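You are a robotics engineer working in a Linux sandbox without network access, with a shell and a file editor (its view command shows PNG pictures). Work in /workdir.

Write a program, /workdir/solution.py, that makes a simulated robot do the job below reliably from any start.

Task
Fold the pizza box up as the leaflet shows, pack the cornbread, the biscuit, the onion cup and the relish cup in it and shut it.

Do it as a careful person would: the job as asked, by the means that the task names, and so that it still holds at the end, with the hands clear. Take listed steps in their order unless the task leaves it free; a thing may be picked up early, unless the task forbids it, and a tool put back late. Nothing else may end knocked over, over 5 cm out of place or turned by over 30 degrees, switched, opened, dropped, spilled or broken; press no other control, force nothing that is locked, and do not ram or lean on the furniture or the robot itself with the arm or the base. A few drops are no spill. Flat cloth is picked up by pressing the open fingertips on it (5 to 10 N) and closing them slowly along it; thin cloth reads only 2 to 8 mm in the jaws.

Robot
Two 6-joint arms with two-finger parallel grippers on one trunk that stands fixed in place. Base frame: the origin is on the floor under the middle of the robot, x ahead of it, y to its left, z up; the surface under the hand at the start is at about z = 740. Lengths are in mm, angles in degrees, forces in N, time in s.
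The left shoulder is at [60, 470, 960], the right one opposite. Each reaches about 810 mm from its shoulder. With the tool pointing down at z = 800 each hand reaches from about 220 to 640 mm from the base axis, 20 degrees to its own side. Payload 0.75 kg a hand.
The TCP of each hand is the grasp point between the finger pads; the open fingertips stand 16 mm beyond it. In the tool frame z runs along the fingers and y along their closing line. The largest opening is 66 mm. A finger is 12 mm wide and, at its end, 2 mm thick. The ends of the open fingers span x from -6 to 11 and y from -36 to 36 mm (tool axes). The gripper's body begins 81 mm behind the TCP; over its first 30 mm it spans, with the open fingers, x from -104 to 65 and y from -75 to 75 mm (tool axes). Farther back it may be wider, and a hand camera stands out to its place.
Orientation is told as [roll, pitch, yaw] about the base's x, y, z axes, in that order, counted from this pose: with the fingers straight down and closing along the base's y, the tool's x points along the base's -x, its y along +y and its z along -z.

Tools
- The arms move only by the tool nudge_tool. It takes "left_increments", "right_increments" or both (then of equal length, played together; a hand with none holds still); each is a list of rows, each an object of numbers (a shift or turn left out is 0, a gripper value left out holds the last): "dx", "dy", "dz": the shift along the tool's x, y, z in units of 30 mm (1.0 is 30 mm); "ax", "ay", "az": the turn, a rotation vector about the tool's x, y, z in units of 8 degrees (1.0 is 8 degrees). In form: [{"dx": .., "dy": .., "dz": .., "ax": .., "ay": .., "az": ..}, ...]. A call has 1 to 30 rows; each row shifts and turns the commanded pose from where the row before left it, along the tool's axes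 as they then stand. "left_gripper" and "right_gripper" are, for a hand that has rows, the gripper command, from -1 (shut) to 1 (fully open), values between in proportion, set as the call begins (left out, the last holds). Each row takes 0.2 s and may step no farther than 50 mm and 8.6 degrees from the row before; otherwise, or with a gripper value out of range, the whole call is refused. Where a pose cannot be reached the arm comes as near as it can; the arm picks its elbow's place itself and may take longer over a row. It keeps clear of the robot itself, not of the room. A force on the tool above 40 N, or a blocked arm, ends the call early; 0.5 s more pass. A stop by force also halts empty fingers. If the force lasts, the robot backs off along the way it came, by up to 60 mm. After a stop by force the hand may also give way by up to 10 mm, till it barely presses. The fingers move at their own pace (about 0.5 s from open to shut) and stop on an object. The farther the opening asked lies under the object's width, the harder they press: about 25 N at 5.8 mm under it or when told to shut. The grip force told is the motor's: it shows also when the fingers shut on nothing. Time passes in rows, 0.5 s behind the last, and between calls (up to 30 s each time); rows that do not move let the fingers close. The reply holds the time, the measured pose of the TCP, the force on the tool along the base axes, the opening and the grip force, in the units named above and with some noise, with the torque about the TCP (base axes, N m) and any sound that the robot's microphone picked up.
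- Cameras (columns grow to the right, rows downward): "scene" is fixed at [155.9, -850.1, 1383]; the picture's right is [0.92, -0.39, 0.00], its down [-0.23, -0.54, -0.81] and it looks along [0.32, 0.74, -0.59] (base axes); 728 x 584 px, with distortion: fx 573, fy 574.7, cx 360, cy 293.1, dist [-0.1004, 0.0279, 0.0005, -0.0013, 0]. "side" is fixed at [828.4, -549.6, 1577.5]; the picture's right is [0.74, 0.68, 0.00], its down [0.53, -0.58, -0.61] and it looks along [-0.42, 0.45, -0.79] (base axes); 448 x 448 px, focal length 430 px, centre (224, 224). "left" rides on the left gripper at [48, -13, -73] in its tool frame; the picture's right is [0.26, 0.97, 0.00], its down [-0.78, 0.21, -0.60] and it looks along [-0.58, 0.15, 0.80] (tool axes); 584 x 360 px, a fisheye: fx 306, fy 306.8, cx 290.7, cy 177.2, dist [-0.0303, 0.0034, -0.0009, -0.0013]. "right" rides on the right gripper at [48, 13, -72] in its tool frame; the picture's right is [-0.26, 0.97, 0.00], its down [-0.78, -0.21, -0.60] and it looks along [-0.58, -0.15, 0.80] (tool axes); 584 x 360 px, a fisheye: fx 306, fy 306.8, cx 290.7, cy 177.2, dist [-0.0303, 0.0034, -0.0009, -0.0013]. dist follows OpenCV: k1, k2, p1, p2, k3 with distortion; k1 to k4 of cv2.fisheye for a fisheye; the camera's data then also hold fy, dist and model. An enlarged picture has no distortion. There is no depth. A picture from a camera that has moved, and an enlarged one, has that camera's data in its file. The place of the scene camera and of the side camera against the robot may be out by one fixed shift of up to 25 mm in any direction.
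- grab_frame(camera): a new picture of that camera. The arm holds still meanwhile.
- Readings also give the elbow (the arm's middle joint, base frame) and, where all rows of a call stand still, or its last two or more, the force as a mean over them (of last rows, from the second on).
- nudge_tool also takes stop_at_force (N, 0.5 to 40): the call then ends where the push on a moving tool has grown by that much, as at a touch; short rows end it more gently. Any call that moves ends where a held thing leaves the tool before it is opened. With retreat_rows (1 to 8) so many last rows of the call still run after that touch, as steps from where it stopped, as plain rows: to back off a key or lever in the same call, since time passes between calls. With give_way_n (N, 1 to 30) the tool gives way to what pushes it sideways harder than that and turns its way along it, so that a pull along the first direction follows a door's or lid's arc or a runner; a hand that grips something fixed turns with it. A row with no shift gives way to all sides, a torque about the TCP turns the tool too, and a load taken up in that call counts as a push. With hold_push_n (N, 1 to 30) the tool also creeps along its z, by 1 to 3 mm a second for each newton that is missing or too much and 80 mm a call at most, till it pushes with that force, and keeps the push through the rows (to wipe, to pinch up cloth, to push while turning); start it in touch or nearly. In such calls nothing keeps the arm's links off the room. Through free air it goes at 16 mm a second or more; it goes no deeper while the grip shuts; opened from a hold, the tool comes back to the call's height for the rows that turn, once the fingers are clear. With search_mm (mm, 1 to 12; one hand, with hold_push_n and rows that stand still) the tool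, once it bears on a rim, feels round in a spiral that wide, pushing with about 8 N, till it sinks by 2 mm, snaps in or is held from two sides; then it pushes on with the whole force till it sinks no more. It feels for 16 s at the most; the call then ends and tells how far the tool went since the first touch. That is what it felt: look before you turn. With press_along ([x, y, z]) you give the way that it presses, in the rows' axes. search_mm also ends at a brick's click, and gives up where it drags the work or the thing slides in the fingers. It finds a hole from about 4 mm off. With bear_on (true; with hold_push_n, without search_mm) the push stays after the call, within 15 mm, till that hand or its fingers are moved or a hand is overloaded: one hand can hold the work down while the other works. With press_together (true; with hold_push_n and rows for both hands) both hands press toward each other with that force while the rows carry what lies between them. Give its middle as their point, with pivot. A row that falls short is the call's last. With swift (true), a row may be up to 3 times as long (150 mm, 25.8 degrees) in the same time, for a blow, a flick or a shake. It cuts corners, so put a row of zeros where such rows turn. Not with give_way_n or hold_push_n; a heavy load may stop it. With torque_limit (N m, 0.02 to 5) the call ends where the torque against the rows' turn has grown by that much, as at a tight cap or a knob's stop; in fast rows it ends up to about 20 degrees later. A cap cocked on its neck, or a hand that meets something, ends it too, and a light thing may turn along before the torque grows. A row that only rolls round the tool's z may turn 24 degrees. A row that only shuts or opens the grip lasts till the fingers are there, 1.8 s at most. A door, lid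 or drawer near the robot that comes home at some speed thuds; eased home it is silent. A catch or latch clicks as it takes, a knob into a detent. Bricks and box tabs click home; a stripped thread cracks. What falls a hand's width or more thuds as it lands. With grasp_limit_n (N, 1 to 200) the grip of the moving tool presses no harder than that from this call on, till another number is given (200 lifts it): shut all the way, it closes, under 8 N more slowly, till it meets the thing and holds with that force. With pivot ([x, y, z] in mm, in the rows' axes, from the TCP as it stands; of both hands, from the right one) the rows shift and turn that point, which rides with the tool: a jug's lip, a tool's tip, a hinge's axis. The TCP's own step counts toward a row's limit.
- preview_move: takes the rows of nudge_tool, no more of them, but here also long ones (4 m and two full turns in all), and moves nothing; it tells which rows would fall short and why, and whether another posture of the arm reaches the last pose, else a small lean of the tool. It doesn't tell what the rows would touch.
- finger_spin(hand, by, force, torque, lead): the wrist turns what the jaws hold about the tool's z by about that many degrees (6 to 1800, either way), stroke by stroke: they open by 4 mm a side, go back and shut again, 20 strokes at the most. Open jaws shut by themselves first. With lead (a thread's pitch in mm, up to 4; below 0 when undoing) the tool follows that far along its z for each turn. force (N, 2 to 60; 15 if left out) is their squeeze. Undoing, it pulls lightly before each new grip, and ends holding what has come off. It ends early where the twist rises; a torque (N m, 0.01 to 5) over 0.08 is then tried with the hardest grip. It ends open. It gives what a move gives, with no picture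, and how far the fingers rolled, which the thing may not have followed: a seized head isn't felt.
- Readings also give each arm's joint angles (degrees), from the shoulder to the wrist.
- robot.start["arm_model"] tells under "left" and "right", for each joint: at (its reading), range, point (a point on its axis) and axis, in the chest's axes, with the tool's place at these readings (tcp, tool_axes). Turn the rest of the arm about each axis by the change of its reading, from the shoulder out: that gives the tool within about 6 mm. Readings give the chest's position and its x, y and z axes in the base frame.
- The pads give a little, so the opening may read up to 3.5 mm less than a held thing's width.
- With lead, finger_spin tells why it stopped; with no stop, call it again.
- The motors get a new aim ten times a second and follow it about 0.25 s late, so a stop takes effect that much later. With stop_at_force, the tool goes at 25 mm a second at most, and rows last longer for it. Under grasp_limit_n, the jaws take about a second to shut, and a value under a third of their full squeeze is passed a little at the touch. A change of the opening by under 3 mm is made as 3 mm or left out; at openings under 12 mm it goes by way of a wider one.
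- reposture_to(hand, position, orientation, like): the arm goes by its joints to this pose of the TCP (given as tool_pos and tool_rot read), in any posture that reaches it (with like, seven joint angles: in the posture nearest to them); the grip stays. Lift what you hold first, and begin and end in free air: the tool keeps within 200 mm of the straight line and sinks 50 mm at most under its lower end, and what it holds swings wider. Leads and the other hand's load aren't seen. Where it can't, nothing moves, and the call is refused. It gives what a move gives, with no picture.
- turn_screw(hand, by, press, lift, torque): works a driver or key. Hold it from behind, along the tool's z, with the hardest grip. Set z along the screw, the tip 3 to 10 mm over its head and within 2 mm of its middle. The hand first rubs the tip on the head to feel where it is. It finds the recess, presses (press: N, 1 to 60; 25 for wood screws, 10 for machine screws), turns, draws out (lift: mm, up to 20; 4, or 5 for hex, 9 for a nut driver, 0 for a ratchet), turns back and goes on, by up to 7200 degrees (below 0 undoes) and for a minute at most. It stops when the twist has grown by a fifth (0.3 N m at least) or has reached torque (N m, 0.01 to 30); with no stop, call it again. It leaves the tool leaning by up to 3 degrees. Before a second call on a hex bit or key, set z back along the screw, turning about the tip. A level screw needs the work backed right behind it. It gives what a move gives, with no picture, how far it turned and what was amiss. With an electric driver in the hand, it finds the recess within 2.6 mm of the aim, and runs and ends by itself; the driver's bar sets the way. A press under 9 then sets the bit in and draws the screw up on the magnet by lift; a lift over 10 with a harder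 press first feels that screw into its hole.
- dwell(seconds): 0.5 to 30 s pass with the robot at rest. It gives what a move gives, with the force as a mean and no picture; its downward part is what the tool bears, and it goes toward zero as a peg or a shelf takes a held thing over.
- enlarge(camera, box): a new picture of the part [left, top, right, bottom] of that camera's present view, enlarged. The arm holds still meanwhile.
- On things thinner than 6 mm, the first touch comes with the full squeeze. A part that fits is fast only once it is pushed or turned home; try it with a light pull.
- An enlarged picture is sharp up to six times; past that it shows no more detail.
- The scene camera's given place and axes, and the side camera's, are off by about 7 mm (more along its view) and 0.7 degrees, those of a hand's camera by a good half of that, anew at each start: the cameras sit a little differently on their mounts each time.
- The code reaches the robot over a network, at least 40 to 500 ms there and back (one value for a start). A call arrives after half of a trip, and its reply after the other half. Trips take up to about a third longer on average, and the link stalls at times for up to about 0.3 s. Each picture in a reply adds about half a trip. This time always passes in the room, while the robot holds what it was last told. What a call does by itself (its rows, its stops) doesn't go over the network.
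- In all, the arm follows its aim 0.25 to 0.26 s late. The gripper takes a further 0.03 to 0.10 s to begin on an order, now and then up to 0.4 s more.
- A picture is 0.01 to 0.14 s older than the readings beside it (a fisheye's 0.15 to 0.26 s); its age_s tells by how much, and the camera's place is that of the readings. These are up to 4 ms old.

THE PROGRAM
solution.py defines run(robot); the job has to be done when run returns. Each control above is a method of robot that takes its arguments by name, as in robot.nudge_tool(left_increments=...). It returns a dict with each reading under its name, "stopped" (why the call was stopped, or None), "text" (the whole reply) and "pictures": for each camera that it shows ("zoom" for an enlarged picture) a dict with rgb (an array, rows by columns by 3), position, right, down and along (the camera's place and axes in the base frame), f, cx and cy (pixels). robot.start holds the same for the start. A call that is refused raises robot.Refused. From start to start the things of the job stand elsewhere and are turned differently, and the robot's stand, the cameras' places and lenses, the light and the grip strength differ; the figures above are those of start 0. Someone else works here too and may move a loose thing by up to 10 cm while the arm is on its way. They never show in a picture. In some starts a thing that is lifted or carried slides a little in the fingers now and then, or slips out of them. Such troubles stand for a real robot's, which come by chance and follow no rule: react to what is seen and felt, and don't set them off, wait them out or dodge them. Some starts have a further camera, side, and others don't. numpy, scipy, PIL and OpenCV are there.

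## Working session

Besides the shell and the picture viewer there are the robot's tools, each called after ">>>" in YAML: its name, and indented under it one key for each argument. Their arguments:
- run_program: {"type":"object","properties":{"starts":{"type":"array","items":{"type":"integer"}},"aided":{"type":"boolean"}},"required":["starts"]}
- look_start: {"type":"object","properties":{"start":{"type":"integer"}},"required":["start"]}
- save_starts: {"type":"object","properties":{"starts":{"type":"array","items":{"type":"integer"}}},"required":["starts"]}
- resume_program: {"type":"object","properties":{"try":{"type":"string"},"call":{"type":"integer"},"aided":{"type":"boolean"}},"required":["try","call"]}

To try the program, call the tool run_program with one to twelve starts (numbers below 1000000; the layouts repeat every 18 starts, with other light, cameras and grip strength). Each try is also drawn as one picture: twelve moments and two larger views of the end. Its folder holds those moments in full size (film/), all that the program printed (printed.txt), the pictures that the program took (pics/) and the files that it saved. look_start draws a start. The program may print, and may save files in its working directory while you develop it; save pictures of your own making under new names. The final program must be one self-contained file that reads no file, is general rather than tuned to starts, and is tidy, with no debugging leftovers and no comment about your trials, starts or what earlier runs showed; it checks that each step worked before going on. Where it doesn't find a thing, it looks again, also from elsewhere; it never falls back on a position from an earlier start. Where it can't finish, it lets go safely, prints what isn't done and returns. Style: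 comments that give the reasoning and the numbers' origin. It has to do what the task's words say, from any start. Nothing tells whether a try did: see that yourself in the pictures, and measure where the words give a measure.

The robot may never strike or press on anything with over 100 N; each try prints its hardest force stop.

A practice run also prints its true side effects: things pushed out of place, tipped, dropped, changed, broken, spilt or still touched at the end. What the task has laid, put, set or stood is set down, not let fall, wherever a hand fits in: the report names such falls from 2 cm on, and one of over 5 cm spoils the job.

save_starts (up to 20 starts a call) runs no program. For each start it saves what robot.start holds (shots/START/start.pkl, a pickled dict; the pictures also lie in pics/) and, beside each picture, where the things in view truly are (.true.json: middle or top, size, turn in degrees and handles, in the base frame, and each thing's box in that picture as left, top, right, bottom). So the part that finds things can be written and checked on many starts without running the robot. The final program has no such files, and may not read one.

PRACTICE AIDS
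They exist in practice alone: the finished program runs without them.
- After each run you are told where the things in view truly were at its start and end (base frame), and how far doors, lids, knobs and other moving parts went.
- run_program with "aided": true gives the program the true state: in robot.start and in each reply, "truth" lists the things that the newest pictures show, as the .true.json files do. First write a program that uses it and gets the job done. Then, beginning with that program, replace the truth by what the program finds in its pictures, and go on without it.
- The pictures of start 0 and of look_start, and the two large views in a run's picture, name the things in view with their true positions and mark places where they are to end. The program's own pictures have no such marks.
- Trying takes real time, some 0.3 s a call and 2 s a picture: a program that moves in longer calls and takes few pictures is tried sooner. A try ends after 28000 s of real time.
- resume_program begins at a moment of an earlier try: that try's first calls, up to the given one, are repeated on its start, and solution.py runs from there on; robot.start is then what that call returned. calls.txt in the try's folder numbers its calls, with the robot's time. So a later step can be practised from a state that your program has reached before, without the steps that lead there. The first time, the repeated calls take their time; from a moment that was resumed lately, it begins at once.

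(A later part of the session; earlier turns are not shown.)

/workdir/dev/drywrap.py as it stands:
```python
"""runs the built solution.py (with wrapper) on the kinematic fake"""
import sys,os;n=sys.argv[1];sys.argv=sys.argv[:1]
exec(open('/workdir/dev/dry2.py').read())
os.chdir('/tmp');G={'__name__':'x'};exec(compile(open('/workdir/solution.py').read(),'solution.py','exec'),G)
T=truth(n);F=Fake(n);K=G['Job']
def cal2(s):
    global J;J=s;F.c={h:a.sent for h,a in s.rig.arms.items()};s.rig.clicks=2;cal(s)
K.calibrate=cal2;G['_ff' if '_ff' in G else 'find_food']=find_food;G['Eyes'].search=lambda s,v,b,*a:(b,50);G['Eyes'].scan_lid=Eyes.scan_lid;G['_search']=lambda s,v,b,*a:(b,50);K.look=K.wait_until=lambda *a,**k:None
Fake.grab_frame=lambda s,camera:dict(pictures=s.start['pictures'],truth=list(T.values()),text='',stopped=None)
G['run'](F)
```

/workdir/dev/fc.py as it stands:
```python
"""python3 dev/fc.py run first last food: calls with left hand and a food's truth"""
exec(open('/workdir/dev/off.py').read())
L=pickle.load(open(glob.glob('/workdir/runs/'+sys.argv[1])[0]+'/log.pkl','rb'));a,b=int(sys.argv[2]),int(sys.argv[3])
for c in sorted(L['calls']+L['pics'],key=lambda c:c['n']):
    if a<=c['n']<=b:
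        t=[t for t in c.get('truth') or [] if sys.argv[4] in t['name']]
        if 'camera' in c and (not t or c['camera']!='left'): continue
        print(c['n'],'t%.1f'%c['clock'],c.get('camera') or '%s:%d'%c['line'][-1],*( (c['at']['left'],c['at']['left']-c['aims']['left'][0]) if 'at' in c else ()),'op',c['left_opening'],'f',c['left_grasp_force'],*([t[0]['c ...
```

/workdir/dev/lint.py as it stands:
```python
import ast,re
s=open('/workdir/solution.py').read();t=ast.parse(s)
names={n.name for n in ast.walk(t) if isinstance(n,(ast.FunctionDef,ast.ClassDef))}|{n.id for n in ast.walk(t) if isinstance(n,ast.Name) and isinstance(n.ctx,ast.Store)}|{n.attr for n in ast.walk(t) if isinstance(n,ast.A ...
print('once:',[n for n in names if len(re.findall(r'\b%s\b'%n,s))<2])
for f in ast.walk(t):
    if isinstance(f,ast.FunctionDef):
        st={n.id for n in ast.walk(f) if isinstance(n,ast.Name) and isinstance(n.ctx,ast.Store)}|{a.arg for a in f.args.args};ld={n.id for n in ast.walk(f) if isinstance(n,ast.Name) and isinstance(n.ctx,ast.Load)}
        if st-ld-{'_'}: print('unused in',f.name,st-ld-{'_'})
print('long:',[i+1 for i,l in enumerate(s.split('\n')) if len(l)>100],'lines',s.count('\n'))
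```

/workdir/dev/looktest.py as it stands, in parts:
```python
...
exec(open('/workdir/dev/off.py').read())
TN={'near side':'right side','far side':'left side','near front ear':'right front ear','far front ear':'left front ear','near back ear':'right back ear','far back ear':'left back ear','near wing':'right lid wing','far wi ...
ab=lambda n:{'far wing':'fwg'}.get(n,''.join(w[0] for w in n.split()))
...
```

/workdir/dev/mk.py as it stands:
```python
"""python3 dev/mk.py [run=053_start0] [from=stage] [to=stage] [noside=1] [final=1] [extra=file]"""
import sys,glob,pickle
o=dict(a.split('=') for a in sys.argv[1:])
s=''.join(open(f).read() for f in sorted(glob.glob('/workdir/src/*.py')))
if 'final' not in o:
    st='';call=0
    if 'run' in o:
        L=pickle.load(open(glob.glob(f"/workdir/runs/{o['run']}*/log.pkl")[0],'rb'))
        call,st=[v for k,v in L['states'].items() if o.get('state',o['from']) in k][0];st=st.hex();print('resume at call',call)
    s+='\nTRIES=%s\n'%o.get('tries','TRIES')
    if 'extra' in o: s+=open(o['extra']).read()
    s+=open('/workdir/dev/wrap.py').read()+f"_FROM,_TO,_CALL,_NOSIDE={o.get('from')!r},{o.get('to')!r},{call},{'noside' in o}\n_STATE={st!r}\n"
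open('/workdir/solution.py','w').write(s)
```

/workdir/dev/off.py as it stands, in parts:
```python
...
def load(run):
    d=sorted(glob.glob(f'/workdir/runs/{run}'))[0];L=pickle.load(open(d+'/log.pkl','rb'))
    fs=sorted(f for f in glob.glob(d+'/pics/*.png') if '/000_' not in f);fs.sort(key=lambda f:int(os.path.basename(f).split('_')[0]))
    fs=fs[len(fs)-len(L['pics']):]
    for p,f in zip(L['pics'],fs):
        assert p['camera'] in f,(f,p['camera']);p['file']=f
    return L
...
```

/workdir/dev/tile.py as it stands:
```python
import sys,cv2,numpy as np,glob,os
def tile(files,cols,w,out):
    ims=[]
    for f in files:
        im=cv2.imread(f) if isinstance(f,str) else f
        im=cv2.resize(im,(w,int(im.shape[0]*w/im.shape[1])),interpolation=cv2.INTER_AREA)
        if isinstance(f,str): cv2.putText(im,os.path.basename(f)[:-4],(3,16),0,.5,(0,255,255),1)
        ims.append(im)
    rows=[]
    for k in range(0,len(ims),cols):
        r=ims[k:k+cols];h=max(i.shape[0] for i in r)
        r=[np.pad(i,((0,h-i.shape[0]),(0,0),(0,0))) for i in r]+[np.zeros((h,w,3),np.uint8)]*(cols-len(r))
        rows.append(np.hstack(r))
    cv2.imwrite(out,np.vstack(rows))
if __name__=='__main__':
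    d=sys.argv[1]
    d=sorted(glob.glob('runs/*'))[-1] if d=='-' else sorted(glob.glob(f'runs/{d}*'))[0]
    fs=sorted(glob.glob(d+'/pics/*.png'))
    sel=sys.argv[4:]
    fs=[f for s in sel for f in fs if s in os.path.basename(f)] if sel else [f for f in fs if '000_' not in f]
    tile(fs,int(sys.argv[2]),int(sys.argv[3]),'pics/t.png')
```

```bash
cd /workdir; python3 dev/fc.py 073_start1011 660 690 onion | cut -c1-150; cat > /tmp/a.py <<'E'
exec(open('/workdir/dev/off.py').read())
for r in ('1011','1020'):
    L=pickle.load(open(f'/workdir/runs/073_start{r}/log.pkl','rb'));C={c['n']:c for c in L['calls']+L['pics']}
    print([(k[-10:],round(C[v[0]]['clock'])) for k,v in L['states'].items() if v[0] in C])
for r in ('1043','1020'):
  L=pickle.load(open(f'/workdir/runs/073_start{r}/log.pkl','rb'))
  for c in L['calls']:
    if 'take_front_flap' in [l[0] for l in c['line']]:
        t={t['name']:t for t in c['truth'] or []}
        print(c['n'],c['line'][-1],c['at']['left']-c['aims']['left'][0],c['left_opening'],c['left_grasp_force'],'R',c['at']['right']-c['aims']['right'][0],c['right_opening'],t.get('pizza box inner wall',{}).get('centre'))
E
python3 /tmp/a.py
```

```text
661 t1434.3 left op 65.9 f 0.0 [490.0, 176.0, 766.0] 0 
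662 t1438.8 reach_for:1671 [491.7 173.3 790.5] [-1.5 -0.6 -3.3] op 65.9 f 0.1 [490.0, 176.0, 766.0] 0 
663 t1439.9 shift:323 [491.7 173.6 792.3] [-2.5 -0.6 -3.5] op 65.9 f 0.0 [490.0, 176.0, 766.0] 0 
664 t1441.7 reach_for:1673 [493.4 173.9 767. ] [-0.7 -0.3 -2.8] op 65.9 f 0.0 [490.0, 176.0, 766.0] 0 
665 t1442.9 shift:323 [490.3 176.4 766.6] [-3.8  2.2 -4.9] op 65.9 f 0.0 [490.0, 176.0, 766.0] 0 
666 t1444.1 shift:323 [496.8 172.3 770.9] [ 1.  -0.4 -2.5] op 65.9 f 0.0 [490.0, 176.0, 766.0] 0 
667 t1448.1 pack:1691 [497.3 171.9 771. ] [ 1.5 -0.7 -2.4] op 48.3 f 4.9 [493.0, 175.0, 766.0] 0 
668 t1449.5 pack:1699 [497.2 171.8 771.1] [ 1.4 -0.8 -2.3] op 48.3 f 4.9 [493.0, 175.0, 766.0] 0 
669 t1452.4 pack:1700 [477.2 153.2 854.9] [130.9 180.7  -5.2] op 26.7 f 0.1 [492.0, 177.0, 766.0] 0 stopped in row 7 (le
670 t1453.9 pack:1700 [478.  153.9 850.1] [0.8 0.7 0.2] op 0.0 f 2.6 [492.0, 177.0, 766.0] 0 
671 t1455.9 pack:1712 [477.9 153.8 849.2] [ 0.7  0.6 -0.7] op 56.4 f 0.1 [492.0, 177.0, 766.0] 0 
672 t1457.9 pack:1713 [478.5 153.9 895.9] [ 1.3  0.6 -3.9] op 56.4 f 0.0 [492.0, 177.0, 766.0] 0 
673 t1459.0 stand_back:1013 [478.5 153.8 896.4] [ 1.3  0.5 -3.4] op 56.4 f 0.1 [492.0, 177.0, 766.0] 0 
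674 t1460.2 stand_back:1014 [478.4 153.5 896.8] [ 1.2  0.2 -3. ] op 56.4 f 0.0 [492.0, 177.0, 766.0] 0 
675 t1462.5 stand_back:1013 [372.1 184.  990.9] [ 2.1 -0.1 -1.9] op 65.6 f 0.0 [492.0, 177.0, 766.0] 0 
676 t1463.8 stand_back:1014 [371.3 184.3 990.6] [ 1.3  0.2 -2.2] op 65.6 f 0.1 [492.0, 177.0, 766.0] 0 
677 t1465.2 look:1033 [371.1 184.3 990.6] [ 1.1  0.2 -2.2] op 65.6 f 0.1 [492.0, 177.0, 766.0] 0 
680 t1465.2 left op 65.6 f 0.1 [492.0, 177.0, 766.0] 0 
682 t1470.8 survey:1608 [387.3  48.8 918. ] [ 2.3 -1.2 -4. ] op 65.6 f 0.1 [492.0, 177.0, 766.0] 0 
683 t1472.2 survey:1609 [388.1  48.7 918.4] [ 3.1 -1.3 -3.6] op 65.6 f 0.0 [492.0, 177.0, 766.0] 0 
684 t1472.2 left op 65.6 f 0.0 [492.0, 177.0, 766.0] 0 
685 t1475.1 survey:1608 [478.2 221.8 916.2] [ 3.2  1.8 -5.8] op 65.6 f 0.0 [492.0, 177.0, 766.0] 0 
686 t1476.6 survey:1609 [477.9 222.  916.1] [ 2.9  2.  -5.9] op 65.6 f 0.1 [492.0, 177.0, 766.0] 0 
687 t1476.6 left op 65.6 f 0.1 [492.0, 177.0, 766.0] 0 
688 t1479.2 survey:1608 [396.8 318.9 921.5] [ 1.8 -1.1 -0.5] op 65.6 f 0.1 [492.0, 177.0, 766.0] 0 
689 t1480.7 survey:1609 [396.3 319.4 921. ] [ 1.3 -0.6 -1. ] op 65.6 f 0.0 [492.0, 177.0, 766.0] 0 
690 t1480.7 left op 65.6 f 0.0 [492.0, 177.0, 766.0] 0 
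[(' the sides', 117), ('e lid flat', 247), ('e far side', 247), (' near side', 306), ('r back ear', 364), ('r back ear', 426), (' front ear', 481), (' front ear', 534), ('front wall', 592), (' its slots', 690), ("id's flaps", 828), ('ng upright', 973), ('ng upright', 1044), (' back wall', 1116), (' cornbread', 1280), ('he biscuit', 1370), (' onion cup', 1425), ('relish cup', 1540), ('ut the lid', 1591), ('end', 1661)]
[(' the sides', 96), ('e lid flat', 182), ('e far side', 182), (' near side', 233), ('r back ear', 304), ('r back ear', 357), (' front ear', 404), (' front ear', 448), ('front wall', 498), (' its slots', 579), ("id's flaps", 712), ('ng upright', 838), ('ng upright', 899), (' back wall', 959), (' cornbread', 1101), ('he biscuit', 1171), (' onion cup', 1214), ('relish cup', 1256), ('ut the lid', 1298), ('end', 1358)]
266 ('pinch_side', 1230) [ 0.2 -1.3 -1.7] 66.0 0.0 R [ 0.3 -1.7 -3.5] 39.9 None
267 ('pinch_side', 1231) [ 0.4 -1.4 -1.7] 66.0 0.1 R [-1.  -2.1 -1.4] 39.9 [398.0, -30.0, 753.0]
271 ('pinch_side', 1233) [ 0.6 -1.4 -1.6] 66.0 0.1 R [-1.5 -2.7 -2.8] 1.9 [395.0, -30.0, 754.0]
272 ('take_front_flap', 1270) [ 0.7 -1.5 -1.7] 66.0 0.0 R [ 0.7 -1.7 -1.8] 1.9 None
273 ('take_front_flap', 1272) [-1.8 -0.2 -3. ] 66.0 0.1 R [ 0.8 -0.9 -1.5] 1.9 [394.0, 54.0, 793.0]
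274 ('take_front_flap', 1273) [ 1.3 -0.5 -2. ] 66.0 0.1 R [ 0.8 -0.6 -1.5] 1.9 [394.0, 54.0, 793.0]
275 ('take_front_flap', 1274) [ 2.7 -1.4 -2. ] 0.0 20.1 R [ 0.8 -0.4 -1.4] 1.9 [394.0, 55.0, 793.0]
276 ('check_grip', 1161) [ 2.8 -1.6 -1.8] 0.0 20.4 R [ 1.2 -0.3 -1.2] 1.9 [394.0, 55.0, 793.0]
277 ('check_grip', 1161) [ 2.8 -1.8 -1.8] 0.0 20.4 R [ 1.2 -0.1 -1.2] 1.9 [394.0, 55.0, 793.0]
278 ('check_grip', 1161) [ 2.9 -1.9 -1.8] 0.0 20.5 R [ 1.2 -0.  -1.2] 1.9 [394.0, 55.0, 793.0]
279 ('check_grip', 1161) [ 2.8 -2.4 -2.1] 0.0 20.4 R [ 1.2  0.1 -1.2] 1.9 [394.0, 55.0, 793.0]
280 ('take_front_flap', 1279) [ 2.8 -2.6 -2.2] 0.0 20.5 R [ 4.9  2.8 14.4] 2.1 [398.0, 62.0, 754.0]
294 ('pinch_side', 1230) [ 2.  -0.1  0.4] 65.5 0.0 R [-1.  -0.3  0. ] 39.8 None
295 ('pinch_side', 1231) [ 1.8 -0.2  1. ] 65.5 0.1 R [-1.1 -1.5 -1.3] 39.8 [398.0, 62.0, 754.0]
299 ('pinch_side', 1233) [ 1.8 -0.5  1.6] 65.5 0.0 R [-0.5 -1.8 -2.6] 1.9 [397.0, 62.0, 754.0]
300 ('take_front_flap', 1270) [ 1.8 -0.7  2.1] 65.5 0.1 R [-0.1 -1.7 -2.5] 1.9 [387.0, 55.0, 812.0]
301 ('take_front_flap', 1272) [-1.  -0.2 -4. ] 65.5 0.2 R [-0.8 -2.  -2.1] 1.9 [386.0, 55.0, 812.0]
302 ('take_front_flap', 1273) [ 1.6  0.9 -2. ] 65.5 0.2 R [-1.  -2.  -1.9] 1.9 [386.0, 55.0, 812.0]
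303 ('take_front_flap', 1274) [ 3.3 -0.3 -0.8] 1.9 27.1 R [-1.2 -2.  -1.9] 1.9 [388.0, 50.0, 827.0]
304 ('take_front_flap', 1276) [ 6.1  5.  -1.3] 1.9 27.0 R [ 2.7 -0.8  7.3] 1.9 [391.0, 46.0, 798.0]
305 ('take_front_flap', 1279) [ 6.3  5.  -1.3] 1.9 27.1 R [ 2.8 -0.8  7.1] 1.9 [391.0, 46.0, 798.0]
306 ('take_front_flap', 1280) [ 3.9  1.6 -1. ] 1.9 26.6 R [ 1.4  0.6 -0.1] 39.9 [389.0, 42.0, 799.0]
282 ('pinch_side', 1230) [-0.9  0.2 -1.4] 65.9 0.0 R [ 1.2 -1.2 -0.3] 40.0 None
283 ('pinch_side', 1231) [-0.9  0.2 -1.3] 65.9 0.2 R [-0.4 -3.1 -1.7] 40.0 None
287 ('pinch_side', 1233) [-0.8  0.1 -1.3] 65.9 0.0 R [-1.5 -4.  -3. ] 1.9 None
288 ('take_front_flap', 1270) [-0.5  0.1 -1.3] 65.9 0.1 R [ 1.2 -1.1 -2.3] 1.9 [385.0, 57.0, 835.0]
289 ('take_front_flap', 1272) [-3.6  0.7 -3.5] 65.9 0.0 R [ 0.4 -0.1 -2.1] 1.9 [384.0, 58.0, 836.0]
290 ('take_front_flap', 1273) [-0.2 -0.  -1.5] 65.9 0.0 R [ 0.5  0.2 -2. ] 1.9 [384.0, 58.0, 836.0]
291 ('take_front_flap', 1274) [ 0.8 -1.9 -0.2] 2.7 23.3 R [ 0.4  0.4 -2.1] 1.9 [385.0, 58.0, 831.0]
292 ('take_front_flap', 1276) [ 3.5  3.2 -1.8] 2.2 23.2 R [2.2 0.3 0.5] 1.9 [388.0, 52.0, 804.0]
293 ('take_front_flap', 1279) [ 3.6  3.1 -1.9] 2.2 23.0 R [2.2 0.4 0.3] 1.9 [388.0, 52.0, 804.0]
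294 ('take_front_flap', 1280) [ 3.4  2.5 -1.8] 2.2 23.2 R [2.7 0.2 0.3] 40.0 [388.0, 51.0, 804.0]
```

```bash
cd /workdir && cat > /tmp/a.py <<'E'
exec(open('/workdir/dev/off.py').read())
for d in sorted(glob.glob('/workdir/runs/06[0134]*')+glob.glob('/workdir/runs/073*')):
  L=pickle.load(open(d+'/log.pkl','rb'));o=[]
  for i,c in enumerate(L['calls']):
    if c['line'] and c['line'][-1][0]=='take_front_flap' and c['moved']==['left'] and c['left_opening']>60 and L['calls'][i+1]['left_opening']>60:
        t={t['name'].replace('pizza box ',''):t for t in c['truth'] or []}
        o.append({k[:7]:(t[k]['centre'][2],t[k].get('now',t[k].get('tilt'))) for k in ('inner wall','pizza box','right side','left side','back wall') if k in t}|{'f':c['right_grasp_force']})
  print(d[14:],o)
E
python3 /tmp/a.py | tr -d "'{}" | sed 's/\.0//g'
```

```text
060_start13 []
060_start15 []
060_start16 []
060_start2 []
060_start3 []
060_start5 []
060_start6 []
060_start9 []
061_start1 [inner w: (834, 0.7), pizza b: (790, 14), right s: (819, 74.5), left si: (811, 78.8), back wa: (764, 10.3), f: 33.2]
061_start12 [inner w: (833, 0.3), pizza b: (789, 14), right s: (818, 74.5), back wa: (764, 9.8), f: 33.2]
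061_start15 [inner w: (834, 0.5), pizza b: (790, 14), right s: (820, 74.6), back wa: (765, 10.2), f: 23.1]
061_start4 [inner w: (833, 0.4), pizza b: (789, 14), right s: (819, 74.7), left si: (810, 79.3), back wa: (764, 9.9), f: 32.7]
061_start5 [inner w: (834, 0.5), pizza b: (789, 14), right s: (818, 74.8), left si: (811, 79.4), back wa: (764, 10), f: 32.7]
061_start7 [inner w: (833, 0.6), pizza b: (789, 14), right s: (819, 74.4), back wa: (764, 9.8), f: 24.4]
063_start10 [inner w: (835, 0.7), pizza b: (790, 15), right s: (819, 74.6), back wa: (764, 10.4), f: 32.9]
063_start2 [inner w: (830, 0.3), pizza b: (787, 14), right s: (816, 75), left si: (809, 79.5), back wa: (763, 9.9), f: 33]
063_start3 [inner w: (833, 0.6), pizza b: (790, 14), right s: (819, 74), left si: (811, 78.8), back wa: (765, 9.9), f: 27.3]
063_start6 []
063_start8 [inner w: (835, 0.6), pizza b: (790, 14), right s: (819, 74.4), back wa: (764, 10.4), f: 32.8]
063_start9 [inner w: (836, 0.6), pizza b: (791, 15), right s: (820, 74.5), left si: (812, 79.2), back wa: (765, 10.4), f: 28.2]
064_start18 [inner w: (835, 0.4), pizza b: (790, 14), right s: (819, 74.6), left si: (811, 79.3), back wa: (764, 10.1), f: 32.5]
064_start22 [inner w: (834, 0.7), pizza b: (789, 14), right s: (819, 74.7), left si: (810, 78.8), back wa: (764, 10.2), f: 24.1]
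064_start23 [inner w: (834, 0.7), pizza b: (789, 14), right s: (818, 74.4), left si: (811, 79.1), back wa: (764, 10), f: 29.7]
064_start24 [inner w: (835, 0.3), pizza b: (790, 14), right s: (820, 74.3), back wa: (765, 10.1), f: 21.3]
064_start29 [inner w: (834, 0.7), pizza b: (790, 14), right s: (818, 74.9), left si: (812, 79.1), back wa: (765, 9.9), f: 25.1]
064_start30 [inner w: (833, 0.7), pizza b: (790, 14), right s: (820, 74.5), back wa: (765, 9.4), f: 32.6]
064_start31 [inner w: (832, 0.5), pizza b: (788, 14), right s: (817, 74.1), back wa: (763, 10.2), f: 22]
064_start32 [inner w: (832, 0.6), pizza b: (788, 14), right s: (817, 74.5), back wa: (764, 10), f: 32.9]
064_start34 [inner w: (833, 0.3), pizza b: (790, 14), right s: (819, 74.1), left si: (811, 78.6), back wa: (765, 9.6), f: 22.7]
064_start35 [inner w: (835, 0.5), pizza b: (790, 14), right s: (819, 74.8), left si: (811, 78.6), back wa: (764, 10.1), f: 24.9]
073_start1009 [inner w: (833, 0.5), pizza b: (789, 14), right s: (819, 74.7), left si: (810, 79.4), back wa: (764, 10.1), f: 33.2]
073_start1011 [inner w: (833, 0.7), pizza b: (790, 14), right s: (820, 74.4), left si: (811, 79.5), back wa: (765, 9.7), f: 22.8]
073_start1020 [inner w: (836, 0.6), pizza b: (790, 15), right s: (819, 74.6), back wa: (764, 9.8), f: 23.2]
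073_start1043 [inner w: (793, 0.6), pizza b: (770, 8), right s: (800, 75.2), back wa: (758, 6.9), f: 26.7, inner w: (812, 0.6), pizza b: (780, 10), right s: (809, 75), left si: (801, 78.9), back wa: (762, 7.9), f: 27.2]
```

```bash
cd /workdir; python3 dev/mk.py final=1 && python3 dev/lint.py && python3 dev/drywrap.py 6 2>&1 | grep -v '^$' | tail -3 | cut -c1-300; cp solution.py keep/solution_v2.py; python3 -c "print([(s,s%18) for s in range(1998,2016)])"
```

```text
once: ['__getitem__', '__setitem__']
unused in find_board_edge {'self'}
unused in search {'self'}
unused in agreement {'self'}
long: [] lines 1833
   150 [('fold_ear', 1217)] {'CLOSE': 9}
The box is folded, packed and shut.
[(1998, 0), (1999, 1), (2000, 2), (2001, 3), (2002, 4), (2003, 5), (2004, 6), (2005, 7), (2006, 8), (2007, 9), (2008, 10), (2009, 11), (2010, 12), (2011, 13), (2012, 14), (2013, 15), (2014, 16), (2015, 17)]
```

>>> run_program:
  starts: [1998,2001,2002,2003,2004,2008,2009,2010,2011,2012,2014,2015]

```text
start 1998: the program ran to its end; ended at 1290 s after 753 calls; force stops 0; side effects: none; picture: runs/074_start1998/film.png
truly, at the start (base frame, mm): pizza box middle [452.0, -150.0, 753.0], turned -179.0 degrees; cornbread middle [334.0, 158.0, 770.0], turned -68.0 degrees; pizza box inside top [452.0, -152.0, 755.0], turned -179.0 degrees; biscuit middle [406.0, 170.0, 769.0], turned 103.0 degrees; onion cup middle [490.0, 164.0, 766.0], turned 91.0 degrees; relish cup middle [569.0, 165.0, 766.0], turned 91.0 degrees; pizza box right side middle [334.0, -151.0, 753.0], turned to 0.0 degrees (shut 90.0, open 0.0); pizza box right front ear middle [333.0, -29.0, 753.0], turned to -0.0 degrees (shut 90.0, open 0.0); pizza box right back ear middle [336.0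, -274.0, 753.0], turned to 0.0 degrees (shut 90.0, open 0.0); black packing board middle [452.0, -172.0, 746.0], turned -89.0 degrees; pizza box front wall middle [451.0, -27.0, 753.0], turned to -0.0 degrees (shut 90.0, open 0.0); sheet pan middle [435.0, 220.0, 757.0], turned 126.0 degrees; pizza box wall top middle [451.0, 3.0, 753.0], turned to -0.0 degrees (shut 90.0, open 0.0); pizza box back wall middle [454.0, -273.0, 753.0], turned to -0.0 degrees (shut 90.0, open 0.0); pizza box inner wall middle [450.0, 33.0, 753.0], turned to 0.0 degrees (shut 90.0, open 0.0); pizza box left side middle [570.0, -149.0, 753.0], turned to 0.0 degrees (shut 90.0, open 0.0)
truly, at the end (base frame, mm): pizza box wall top middle [378.0, 29.0, 806.0], turned to 93.8 degrees (shut 90.0, open 0.0); sheet pan middle [434.0, 221.0, 757.0], turned 126.0 degrees; pizza box front wall middle [378.0, 32.0, 780.0], turned to 89.5 degrees (shut 90.0, open 0.0); pizza box lid flap middle [378.0, 20.0, 786.0], turned to 87.8 degrees (shut 90.0, open 0.0); pizza box lid middle [377.0, -72.0, 807.0], turned to 91.8 degrees (shut 90.0, open 0.0); pizza box right lid wing middle [292.0, -68.0, 787.0], turned to 94.4 degrees (shut 90.0, open 0.0); pizza box right side middle [286.0, -65.0, 780.0], turned to 89.8 degrees (shut 90.0, open 0.0); pizza box left lid wing middle [463.0, -69.0, 787.0], turned to 95.0 degrees (shut 90.0, open 0.0); pizza box left side middle [469.0, -65.0, 780.0], turned to 89.8 degrees (shut 90.0, open 0.0); pizza box back wall middle [377.0, -163.0, 780.0], turned to 87.6 degrees (shut 90.0, open 0.0); black packing board middle [452.0, -171.0, 746.0], turned -89.0 degrees
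truly, parts that move: pizza box right side turns from 90 (shut) to 0 (open) degrees: 0 at the start, 0 to 138 on the way, 89.8 at the end; pizza box right front ear turns from 90 (shut) to 0 (open) degrees: -0 at the start, -5 to 145.7 on the way, 89.6 at the end; pizza box right back ear turns from 90 (shut) to 0 (open) degrees: 0 at the start, -5.1 to 150.2 on the way, 89.5 at the end; pizza box front wall turns from 90 (shut) to 0 (open) degrees: -0 at the start, -7.2 to 90.5 on the way, 89.5 at the end; pizza box wall top turns from 90 (shut) to 0 (open) degrees: -0 at the start, -0.2 to 95 on the way, 93.8 at the end; pizza box back wall turns from 90 (shut) to 0 (open) degrees: -0 at the start, -0 to 90.3 on the way, 87.6 at the end; pizza box inner wall turns from 90 (shut) to 0 (open) degrees: 0 at the start, 0 to 110.2 on the way, 85.4 at the end; pizza box left side turns from 90 (shut) to 0 (open) degrees: 0 at the start, 0 to 138.2 on the way, 89.8 at the end
The box is folded, packed and shut.

start 2001: the program ran to its end; ended at 1470 s after 739 calls; force stops 0; side effects: none; picture: runs/074_start2001/film.png
truly, at the start (base frame, mm): pizza box middle [449.0, -138.0, 753.0], turned 180.0 degrees; cornbread middle [328.0, 174.0, 772.0], turned -86.0 degrees; pizza box inside top [449.0, -140.0, 755.0], turned 180.0 degrees; biscuit middle [409.0, 179.0, 775.0], turned 88.0 degrees; onion cup middle [491.0, 175.0, 766.0], turned 90.0 degrees; relish cup middle [570.0, 175.0, 766.0], turned 90.0 degrees; pizza box right side middle [331.0, -138.0, 753.0], turned to 0.0 degrees (shut 90.0, open 0.0); pizza box right front ear middle [332.0, -15.0, 753.0], turned to -0.0 degrees (shut 90.0, open 0.0); sheet pan middle [487.0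, 272.0, 757.0], turned 117.0 degrees; pizza box front wall middle [450.0, -15.0, 753.0], turned to 0.0 degrees (shut 90.0, open 0.0); pizza box right back ear middle [331.0, -260.0, 753.0], turned to 0.0 degrees (shut 90.0, open 0.0); pizza box inner wall middle [450.0, 44.0, 754.0], turned to 0.0 degrees (shut 90.0, open 0.0); pizza box wall top middle [450.0, 15.0, 754.0], turned to 0.0 degrees (shut 90.0, open 0.0); black packing board middle [449.0, -160.0, 746.0], turned -90.0 degrees; pizza box back wall middle [449.0, -261.0, 753.0], turned to 0.0 degrees (shut 90.0, open 0.0); pizza box left front ear middle [568.0, -16.0, 753.0], turned to -0.0 degrees (shut 90.0, open 0.0)
truly, at the end (base frame, mm): pizza box wall top middle [376.0, 40.0, 806.0], turned to 94.8 degrees (shut 90.0, open 0.0); pizza box front wall middle [376.0, 44.0, 780.0], turned to 89.5 degrees (shut 90.0, open 0.0); pizza box inner wall middle [376.0, 36.0, 780.0], turned to 84.4 degrees (shut 90.0, open 0.0); pizza box lid flap middle [376.0, 32.0, 783.0], turned to 86.9 degrees (shut 90.0, open 0.0); sheet pan middle [486.0, 273.0, 756.0], turned 117.0 degrees; pizza box lid middle [376.0, -60.0, 806.0], turned to 92.8 degrees (shut 90.0, open 0.0); pizza box right lid wing middle [290.0, -58.0, 785.0], turned to 92.6 degrees (shut 90.0, open 0.0); pizza box right side middle [285.0, -54.0, 780.0], turned to 89.8 degrees (shut 90.0, open 0.0); pizza box left lid wing middle [461.0, -56.0, 785.0], turned to 95.5 degrees (shut 90.0, open 0.0); pizza box left side middle [468.0, -52.0, 780.0], turned to 89.8 degrees (shut 90.0, open 0.0); pizza box back wall middle [377.0, -151.0, 780.0], turned to 87.7 degrees (shut 90.0, open 0.0); black packing board middle [449.0, -159.0, 746.0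], turned -90.0 degrees
truly, parts that move: pizza box right side turns from 90 (shut) to 0 (open) degrees: 0 at the start, 0 to 138.1 on the way, 89.8 at the end; pizza box right front ear turns from 90 (shut) to 0 (open) degrees: -0 at the start, -5.1 to 146.7 on the way, 89.6 at the end; pizza box front wall turns from 90 (shut) to 0 (open) degrees: 0 at the start, -8.5 to 90.4 on the way, 89.5 at the end; pizza box right back ear turns from 90 (shut) to 0 (open) degrees: 0 at the start, -5.3 to 150.4 on the way, 89.5 at the end; pizza box inner wall turns from 90 (shut) to 0 (open) degrees: 0 at the start, 0 to 110.5 on the way, 84.4 at the end; pizza box wall top turns from 90 (shut) to 0 (open) degrees: 0 at the start, -0.1 to 95 on the way, 94.8 at the end; pizza box back wall turns from 90 (shut) to 0 (open) degrees: 0 at the start, 0 to 89.2 on the way, 87.7 at the end; pizza box left front ear turns from 90 (shut) to 0 (open) degrees: -0 at the start, -6.4 to 145.3 on the way, 89.6 at the end
The box is folded, packed and shut.

start 2002: the program ran to its end; ended at 1523 s after 768 calls; force stops 0; side effects: none; picture: runs/074_start2002/film.png
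truly, at the start (base frame, mm): pizza box middle [494.0, -171.0, 753.0], turned -179.0 degrees; cornbread middle [351.0, 140.0, 776.0], turned -86.0 degrees; pizza box inside top [494.0, -173.0, 755.0], turned -179.0 degrees; biscuit middle [431.0, 141.0, 769.0], turned 91.0 degrees; onion cup middle [530.0, 143.0, 766.0], turned 91.0 degrees; relish cup middle [609.0, 144.0, 766.0], turned 91.0 degrees; pizza box right side middle [376.0, -173.0, 753.0], turned to -0.0 degrees (shut 90.0, open 0.0); pizza box right front ear middle [374.0, -51.0, 753.0], turned to -0.0 degrees (shut 90.0, open 0.0); pizza box right back ear middle [378.0, -296.0, 753.0], turned to 0.0 degrees (shut 90.0, open 0.0); black packing board middle [494.0, -193.0, 746.0], turned -89.0 degrees; pizza box front wall middle [492.0, -48.0, 753.0], turned to -0.0 degrees (shut 90.0, open 0.0); pizza box wall top middle [492.0, -18.0, 753.0], turned to 0.0 degrees (shut 90.0, open 0.0); pizza box back wall middle [496.0, -294.0, 753.0], turned to 0.0 degrees (shut 90.0, open 0.0); pizza box inner wall middle [491.0, 11.0, 753.0], turned to 0.0 degrees (shut 90.0, open 0.0); pizza box right lid wing middle [390.0, -418.0, 753.0], turned to 0.0 degrees (shut 90.0, open 0.0); pizza box left side middle [612.0, -169.0, 753.0], turned to -0.0 degrees (shut 90.0, open 0.0)
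truly, at the end (base frame, mm): pizza box wall top middle [389.0, 30.0, 806.0], turned to 93.7 degrees (shut 90.0, open 0.0); pizza box front wall middle [389.0, 34.0, 780.0], turned to 89.5 degrees (shut 90.0, open 0.0); pizza box inner wall middle [389.0, 26.0, 780.0], turned to 85.5 degrees (shut 90.0, open 0.0); sheet pan middle [493.0, 219.0, 757.0], turned -46.0 degrees; pizza box lid middle [388.0, -70.0, 804.0], turned to 94.0 degrees (shut 90.0, open 0.0); pizza box right side middle [297.0, -63.0, 780.0], turned to 89.8 degrees (shut 90.0, open 0.0); pizza box right lid wing middle [303.0, -67.0, 783.0], turned to 94.0 degrees (shut 90.0, open 0.0); pizza box left lid wing middle [473.0, -68.0, 783.0], turned to 95.9 degrees (shut 90.0, open 0.0); pizza box left side middle [480.0, -64.0, 780.0], turned to 89.8 degrees (shut 90.0, open 0.0); pizza box back wall middle [388.0, -161.0, 780.0], turned to 87.7 degrees (shut 90.0, open 0.0); black packing board middle [494.0, -192.0, 746.0], turned -89.0 degrees
truly, parts that move: pizza box right side turns from 90 (shut) to 0 (open) degrees: -0 at the start, -0.2 to 138 on the way, 89.8 at the end; pizza box right front ear turns from 90 (shut) to 0 (open) degrees: -0 at the start, -5 to 145.7 on the way, 89.6 at the end; pizza box right back ear turns from 90 (shut) to 0 (open) degrees: 0 at the start, -5.1 to 141 on the way, 89.5 at the end; pizza box front wall turns from 90 (shut) to 0 (open) degrees: -0 at the start, -6.9 to 90.5 on the way, 89.5 at the end; pizza box wall top turns from 90 (shut) to 0 (open) degrees: 0 at the start, -0.3 to 95 on the way, 93.7 at the end; pizza box back wall turns from 90 (shut) to 0 (open) degrees: 0 at the start, 0 to 87.7 on the way, 87.7 at the end; pizza box inner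 wall turns from 90 (shut) to 0 (open) degrees: 0 at the start, 0 to 108.7 on the way, 85.5 at the end; pizza box right lid wing turns from 90 (shut) to 0 (open) degrees: 0 at the start, -0.2 to 159.8 on the way, 94 at the end
The box is folded, packed and shut.

start 2003: the program ran to its end; ended at 1386 s after 763 calls; force stops 0; side effects: none; picture: runs/074_start2003/film.png
truly, at the start (base frame, mm): pizza box middle [495.0, -56.0, 753.0], turned -180.0 degrees; cornbread middle [378.0, 256.0, 773.0], turned -86.0 degrees; pizza box inside top [495.0, -58.0, 755.0], turned -180.0 degrees; biscuit middle [455.0, 257.0, 769.0], turned 90.0 degrees; onion cup middle [534.0, 258.0, 770.0], turned 90.0 degrees; relish cup middle [609.0, 285.0, 770.0], turned 74.0 degrees; pizza box right side middle [377.0, -57.0, 753.0], turned to 0.0 degrees (shut 90.0, open 0.0); sheet pan middle [514.0, 287.0, 757.0], turned 94.0 degrees; pizza box right front ear middle [376.0, 66.0, 753.0], turned to -0.0 degrees (shut 90.0, open 0.0); pizza box inner wall middle [494.0, 127.0, 753.0], turned to 0.0 degrees (shut 90.0, open 0.0); pizza box right back ear middle [378.0, -179.0, 753.0], turned to 0.0 degrees (shut 90.0, open 0.0); pizza box wall top middle [494.0, 97.0, 753.0], turned to -0.0 degrees (shut 90.0, open 0.0); pizza box front wall middle [494.0, 67.0, 753.0], turned to -0.0 degrees (shut 90.0, open 0.0); black packing board middle [495.0, -78.0, 746.0], turned -90.0 degrees; pizza box back wall middle [496.0, -179.0, 753.0], turned to -0.0 degrees (shut 90.0, open 0.0); pizza box right lid wing middle [389.0, -301.0, 753.0], turned to 0.0 degrees (shut 90.0, open 0.0)
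truly, at the end (base frame, mm): pizza box wall top middle [389.0, 34.0, 806.0], turned to 94.8 degrees (shut 90.0, open 0.0); pizza box front wall middle [389.0, 37.0, 780.0], turned to 89.5 degrees (shut 90.0, open 0.0); pizza box inner wall middle [389.0, 30.0, 780.0], turned to 84.4 degrees (shut 90.0, open 0.0); sheet pan middle [513.0, 287.0, 757.0], turned 94.0 degrees; pizza box lid middle [385.0, -66.0, 803.0], turned to 94.2 degrees (shut 90.0, open 0.0); pizza box right side middle [294.0, -56.0, 780.0], turned to 89.8 degrees (shut 90.0, open 0.0); pizza box right lid wing middle [300.0, -61.0, 782.0], turned to 92.7 degrees (shut 90.0, open 0.0); pizza box left lid wing middle [471.0, -67.0, 782.0], turned to 94.6 degrees (shut 90.0, open 0.0); pizza box left side middle [477.0, -63.0, 780.0], turned to 89.8 degrees (shut 90.0, open 0.0); pizza box back wall middle [382.0, -157.0, 780.0], turned to 87.8 degrees (shut 90.0, open 0.0); black packing board middle [495.0, -77.0, 746.0], turned -90.0 degrees
truly, parts that move: pizza box right side turns from 90 (shut) to 0 (open) degrees: 0 at the start, -1.2 to 137.6 on the way, 89.8 at the end; pizza box right front ear turns from 90 (shut) to 0 (open) degrees: -0 at the start, -4.3 to 148.1 on the way, 89.6 at the end; pizza box inner wall turns from 90 (shut) to 0 (open) degrees: 0 at the start, 0 to 109.2 on the way, 84.4 at the end; pizza box right back ear turns from 90 (shut) to 0 (open) degrees: 0 at the start, -4.5 to 150 on the way, 89.5 at the end; pizza box wall top turns from 90 (shut) to 0 (open) degrees: -0 at the start, -0.1 to 94.9 on the way, 94.8 at the end; pizza box front wall turns from 90 (shut) to 0 (open) degrees: -0 at the start, -7.8 to 90.4 on the way, 89.5 at the end; pizza box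 back wall turns from 90 (shut) to 0 (open) degrees: -0 at the start, -0 to 87.8 on the way, 87.8 at the end; pizza box right lid wing turns from 90 (shut) to 0 (open) degrees: 0 at the start, -0.5 to 157.7 on the way, 92.7 at the end
The box is folded, packed and shut.

start 2004: the program ran to its end; ended at 1440 s after 754 calls; force stops 0; side effects: none; picture: runs/074_start2004/film.png
truly, at the start (base frame, mm): pizza box middle [449.0, -159.0, 753.0], turned 179.0 degrees; cornbread middle [333.0, 150.0, 774.0], turned -89.0 degrees; pizza box inside top [449.0, -161.0, 755.0], turned 179.0 degrees; biscuit middle [415.0, 157.0, 774.0], turned 89.0 degrees; onion cup middle [497.0, 184.0, 770.0], turned 92.0 degrees; relish cup middle [572.0, 153.0, 770.0], turned 89.0 degrees; sheet pan middle [462.0, 196.0, 757.0], turned 81.0 degrees; pizza box right side middle [330.0, -157.0, 753.0], turned to -0.0 degrees (shut 90.0, open 0.0); pizza box right front ear middle [332.0, -35.0, 753.0], turned to -0.0 degrees (shut 90.0, open 0.0); pizza box front wall middle [450.0, -36.0, 753.0], turned to -0.0 degrees (shut 90.0, open 0.0); black packing board middle [448.0, -181.0, 746.0], turned -91.0 degrees; pizza box wall top middle [450.0, -6.0, 753.0], turned to 0.0 degrees (shut 90.0, open 0.0); pizza box inner wall middle [451.0, 24.0, 753.0], turned to 0.0 degrees (shut 90.0, open 0.0); pizza box right back ear middle [329.0, -280.0, 753.0], turned to 0.0 degrees (shut 90.0, open 0.0); pizza box back wall middle [447.0, -282.0, 753.0], turned to 0.0 degrees (shut 90.0, open 0.0); pizza box left side middle [567.0, -160.0, 753.0], turned to -0.0 degrees (shut 90.0, open 0.0)
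truly, at the end (base frame, mm): pizza box wall top middle [382.0, 37.0, 806.0], turned to 93.8 degrees (shut 90.0, open 0.0); sheet pan middle [461.0, 197.0, 757.0], turned 81.0 degrees; pizza box front wall middle [382.0, 40.0, 780.0], turned to 89.5 degrees (shut 90.0, open 0.0); pizza box inner wall middle [382.0, 33.0, 780.0], turned to 85.4 degrees (shut 90.0, open 0.0); pizza box lid flap middle [382.0, 29.0, 778.0], turned to 85.5 degrees (shut 90.0, open 0.0); pizza box lid middle [381.0, -64.0, 803.0], turned to 94.2 degrees (shut 90.0, open 0.0); pizza box right side middle [290.0, -56.0, 780.0], turned to 89.8 degrees (shut 90.0, open 0.0); pizza box right lid wing middle [296.0, -61.0, 782.0], turned to 93.9 degrees (shut 90.0, open 0.0); pizza box left lid wing middle [467.0, -61.0, 782.0], turned to 94.7 degrees (shut 90.0, open 0.0); pizza box left side middle [473.0, -57.0, 780.0], turned to 89.8 degrees (shut 90.0, open 0.0); pizza box back wall middle [381.0, -154.0, 780.0], turned to 87.8 degrees (shut 90.0, open 0.0); black packing board middle [448.0, -180.0, 746.0], turned -91.0 degrees
truly, parts that move: pizza box right side turns from 90 (shut) to 0 (open) degrees: -0 at the start, -0 to 138.4 on the way, 89.8 at the end; pizza box right front ear turns from 90 (shut) to 0 (open) degrees: -0 at the start, -5.6 to 146 on the way, 89.6 at the end; pizza box front wall turns from 90 (shut) to 0 (open) degrees: -0 at the start, -7.3 to 90.5 on the way, 89.5 at the end; pizza box wall top turns from 90 (shut) to 0 (open) degrees: 0 at the start, -0.1 to 95 on the way, 93.8 at the end; pizza box inner wall turns from 90 (shut) to 0 (open) degrees: 0 at the start, 0 to 108.4 on the way, 85.4 at the end; pizza box right back ear turns from 90 (shut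) to 0 (open) degrees: 0 at the start, -5.7 to 150.7 on the way, 89.5 at the end; pizza box back wall turns from 90 (shut) to 0 (open) degrees: 0 at the start, 0 to 88.8 on the way, 87.8 at the end; pizza box left side turns from 90 (shut) to 0 (open) degrees: -0 at the start, -0 to 138.6 on the way, 89.8 at the end
The box is folded, packed and shut.

start 2008: the program ran to its end; ended at 1370 s after 729 calls; force stops 0; side effects: none; picture: runs/074_start2008/film.png
truly, at the start (base frame, mm): pizza box middle [447.0, -79.0, 753.0], turned 179.0 degrees; cornbread middle [336.0, 237.0, 770.0], turned -88.0 degrees; pizza box inside top [447.0, -81.0, 755.0], turned 179.0 degrees; biscuit middle [416.0, 235.0, 769.0], turned 89.0 degrees; onion cup middle [495.0, 234.0, 770.0], turned 89.0 degrees; relish cup middle [574.0, 232.0, 770.0], turned 89.0 degrees; pizza box right side middle [329.0, -76.0, 753.0], turned to 0.0 degrees (shut 90.0, open 0.0); pizza box right front ear middle [332.0, 46.0, 753.0], turned to -0.0 degrees (shut 90.0, open 0.0); black packing board middle [447.0, -101.0, 746.0], turned -91.0 degrees; pizza box front wall middle [450.0, 44.0, 753.0], turned to -0.0 degrees (shut 90.0, open 0.0); pizza box right back ear middle [327.0, -199.0, 753.0], turned to 0.0 degrees (shut 90.0, open 0.0); pizza box wall top middle [450.0, 74.0, 753.0], turned to -0.0 degrees (shut 90.0, open 0.0); pizza box back wall middle [445.0, -202.0, 753.0], turned to -0.0 degrees (shut 90.0, open 0.0); pizza box inner wall middle [451.0, 104.0, 753.0], turned to 0.0 degrees (shut 90.0, open 0.0); pizza box left side middle [565.0, -81.0, 753.0], turned to 0.0 degrees (shut 90.0, open 0.0); pizza box left front ear middle [568.0, 41.0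, 753.0], turned to -0.0 degrees (shut 90.0, open 0.0)
truly, at the end (base frame, mm): pizza box wall top middle [378.0, 32.0, 806.0], turned to 94.8 degrees (shut 90.0, open 0.0); pizza box front wall middle [378.0, 35.0, 780.0], turned to 89.5 degrees (shut 90.0, open 0.0); pizza box inner wall middle [378.0, 28.0, 780.0], turned to 84.4 degrees (shut 90.0, open 0.0); sheet pan middle [453.0, 235.0, 757.0], turned -91.0 degrees; pizza box lid flap middle [378.0, 23.0, 778.0], turned to 85.6 degrees (shut 90.0, open 0.0); pizza box lid middle [378.0, -69.0, 803.0], turned to 94.2 degrees (shut 90.0, open 0.0); pizza box right side middle [286.0, -61.0, 780.0], turned to 89.8 degrees (shut 90.0, open 0.0); pizza box right lid wing middle [292.0, -66.0, 782.0], turned to 93.2 degrees (shut 90.0, open 0.0); pizza box left lid wing middle [463.0, -67.0, 782.0], turned to 94.4 degrees (shut 90.0, open 0.0); pizza box left side middle [470.0, -62.0, 780.0], turned to 89.8 degrees (shut 90.0, open 0.0); pizza box back wall middle [377.0, -160.0, 780.0], turned to 87.8 degrees (shut 90.0, open 0.0); black packing board middle [446.0, -100.0, 746.0], turned -91.0 degrees
truly, parts that move: pizza box right side turns from 90 (shut) to 0 (open) degrees: 0 at the start, 0 to 137 on the way, 89.8 at the end; pizza box right front ear turns from 90 (shut) to 0 (open) degrees: -0 at the start, -3.5 to 146.6 on the way, 89.6 at the end; pizza box front wall turns from 90 (shut) to 0 (open) degrees: -0 at the start, -7.3 to 90.4 on the way, 89.5 at the end; pizza box right back ear turns from 90 (shut) to 0 (open) degrees: 0 at the start, -3.8 to 150.2 on the way, 89.5 at the end; pizza box wall top turns from 90 (shut) to 0 (open) degrees: -0 at the start, -0.3 to 95 on the way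, 94.8 at the end; pizza box back wall turns from 90 (shut) to 0 (open) degrees: -0 at the start, -0 to 90.5 on the way, 87.8 at the end; pizza box inner wall turns from 90 (shut) to 0 (open) degrees: 0 at the start, 0 to 109.5 on the way, 84.4 at the end; pizza box left side turns from 90 (shut) to 0 (open) degrees: 0 at the start, 0 to 137.4 on the way, 89.8 at the end
The box is folded, packed and shut.

start 2009: the program ran to its end; ended at 1241 s after 732 calls; force stops 0; side effects: none; picture: runs/074_start2009/film.png
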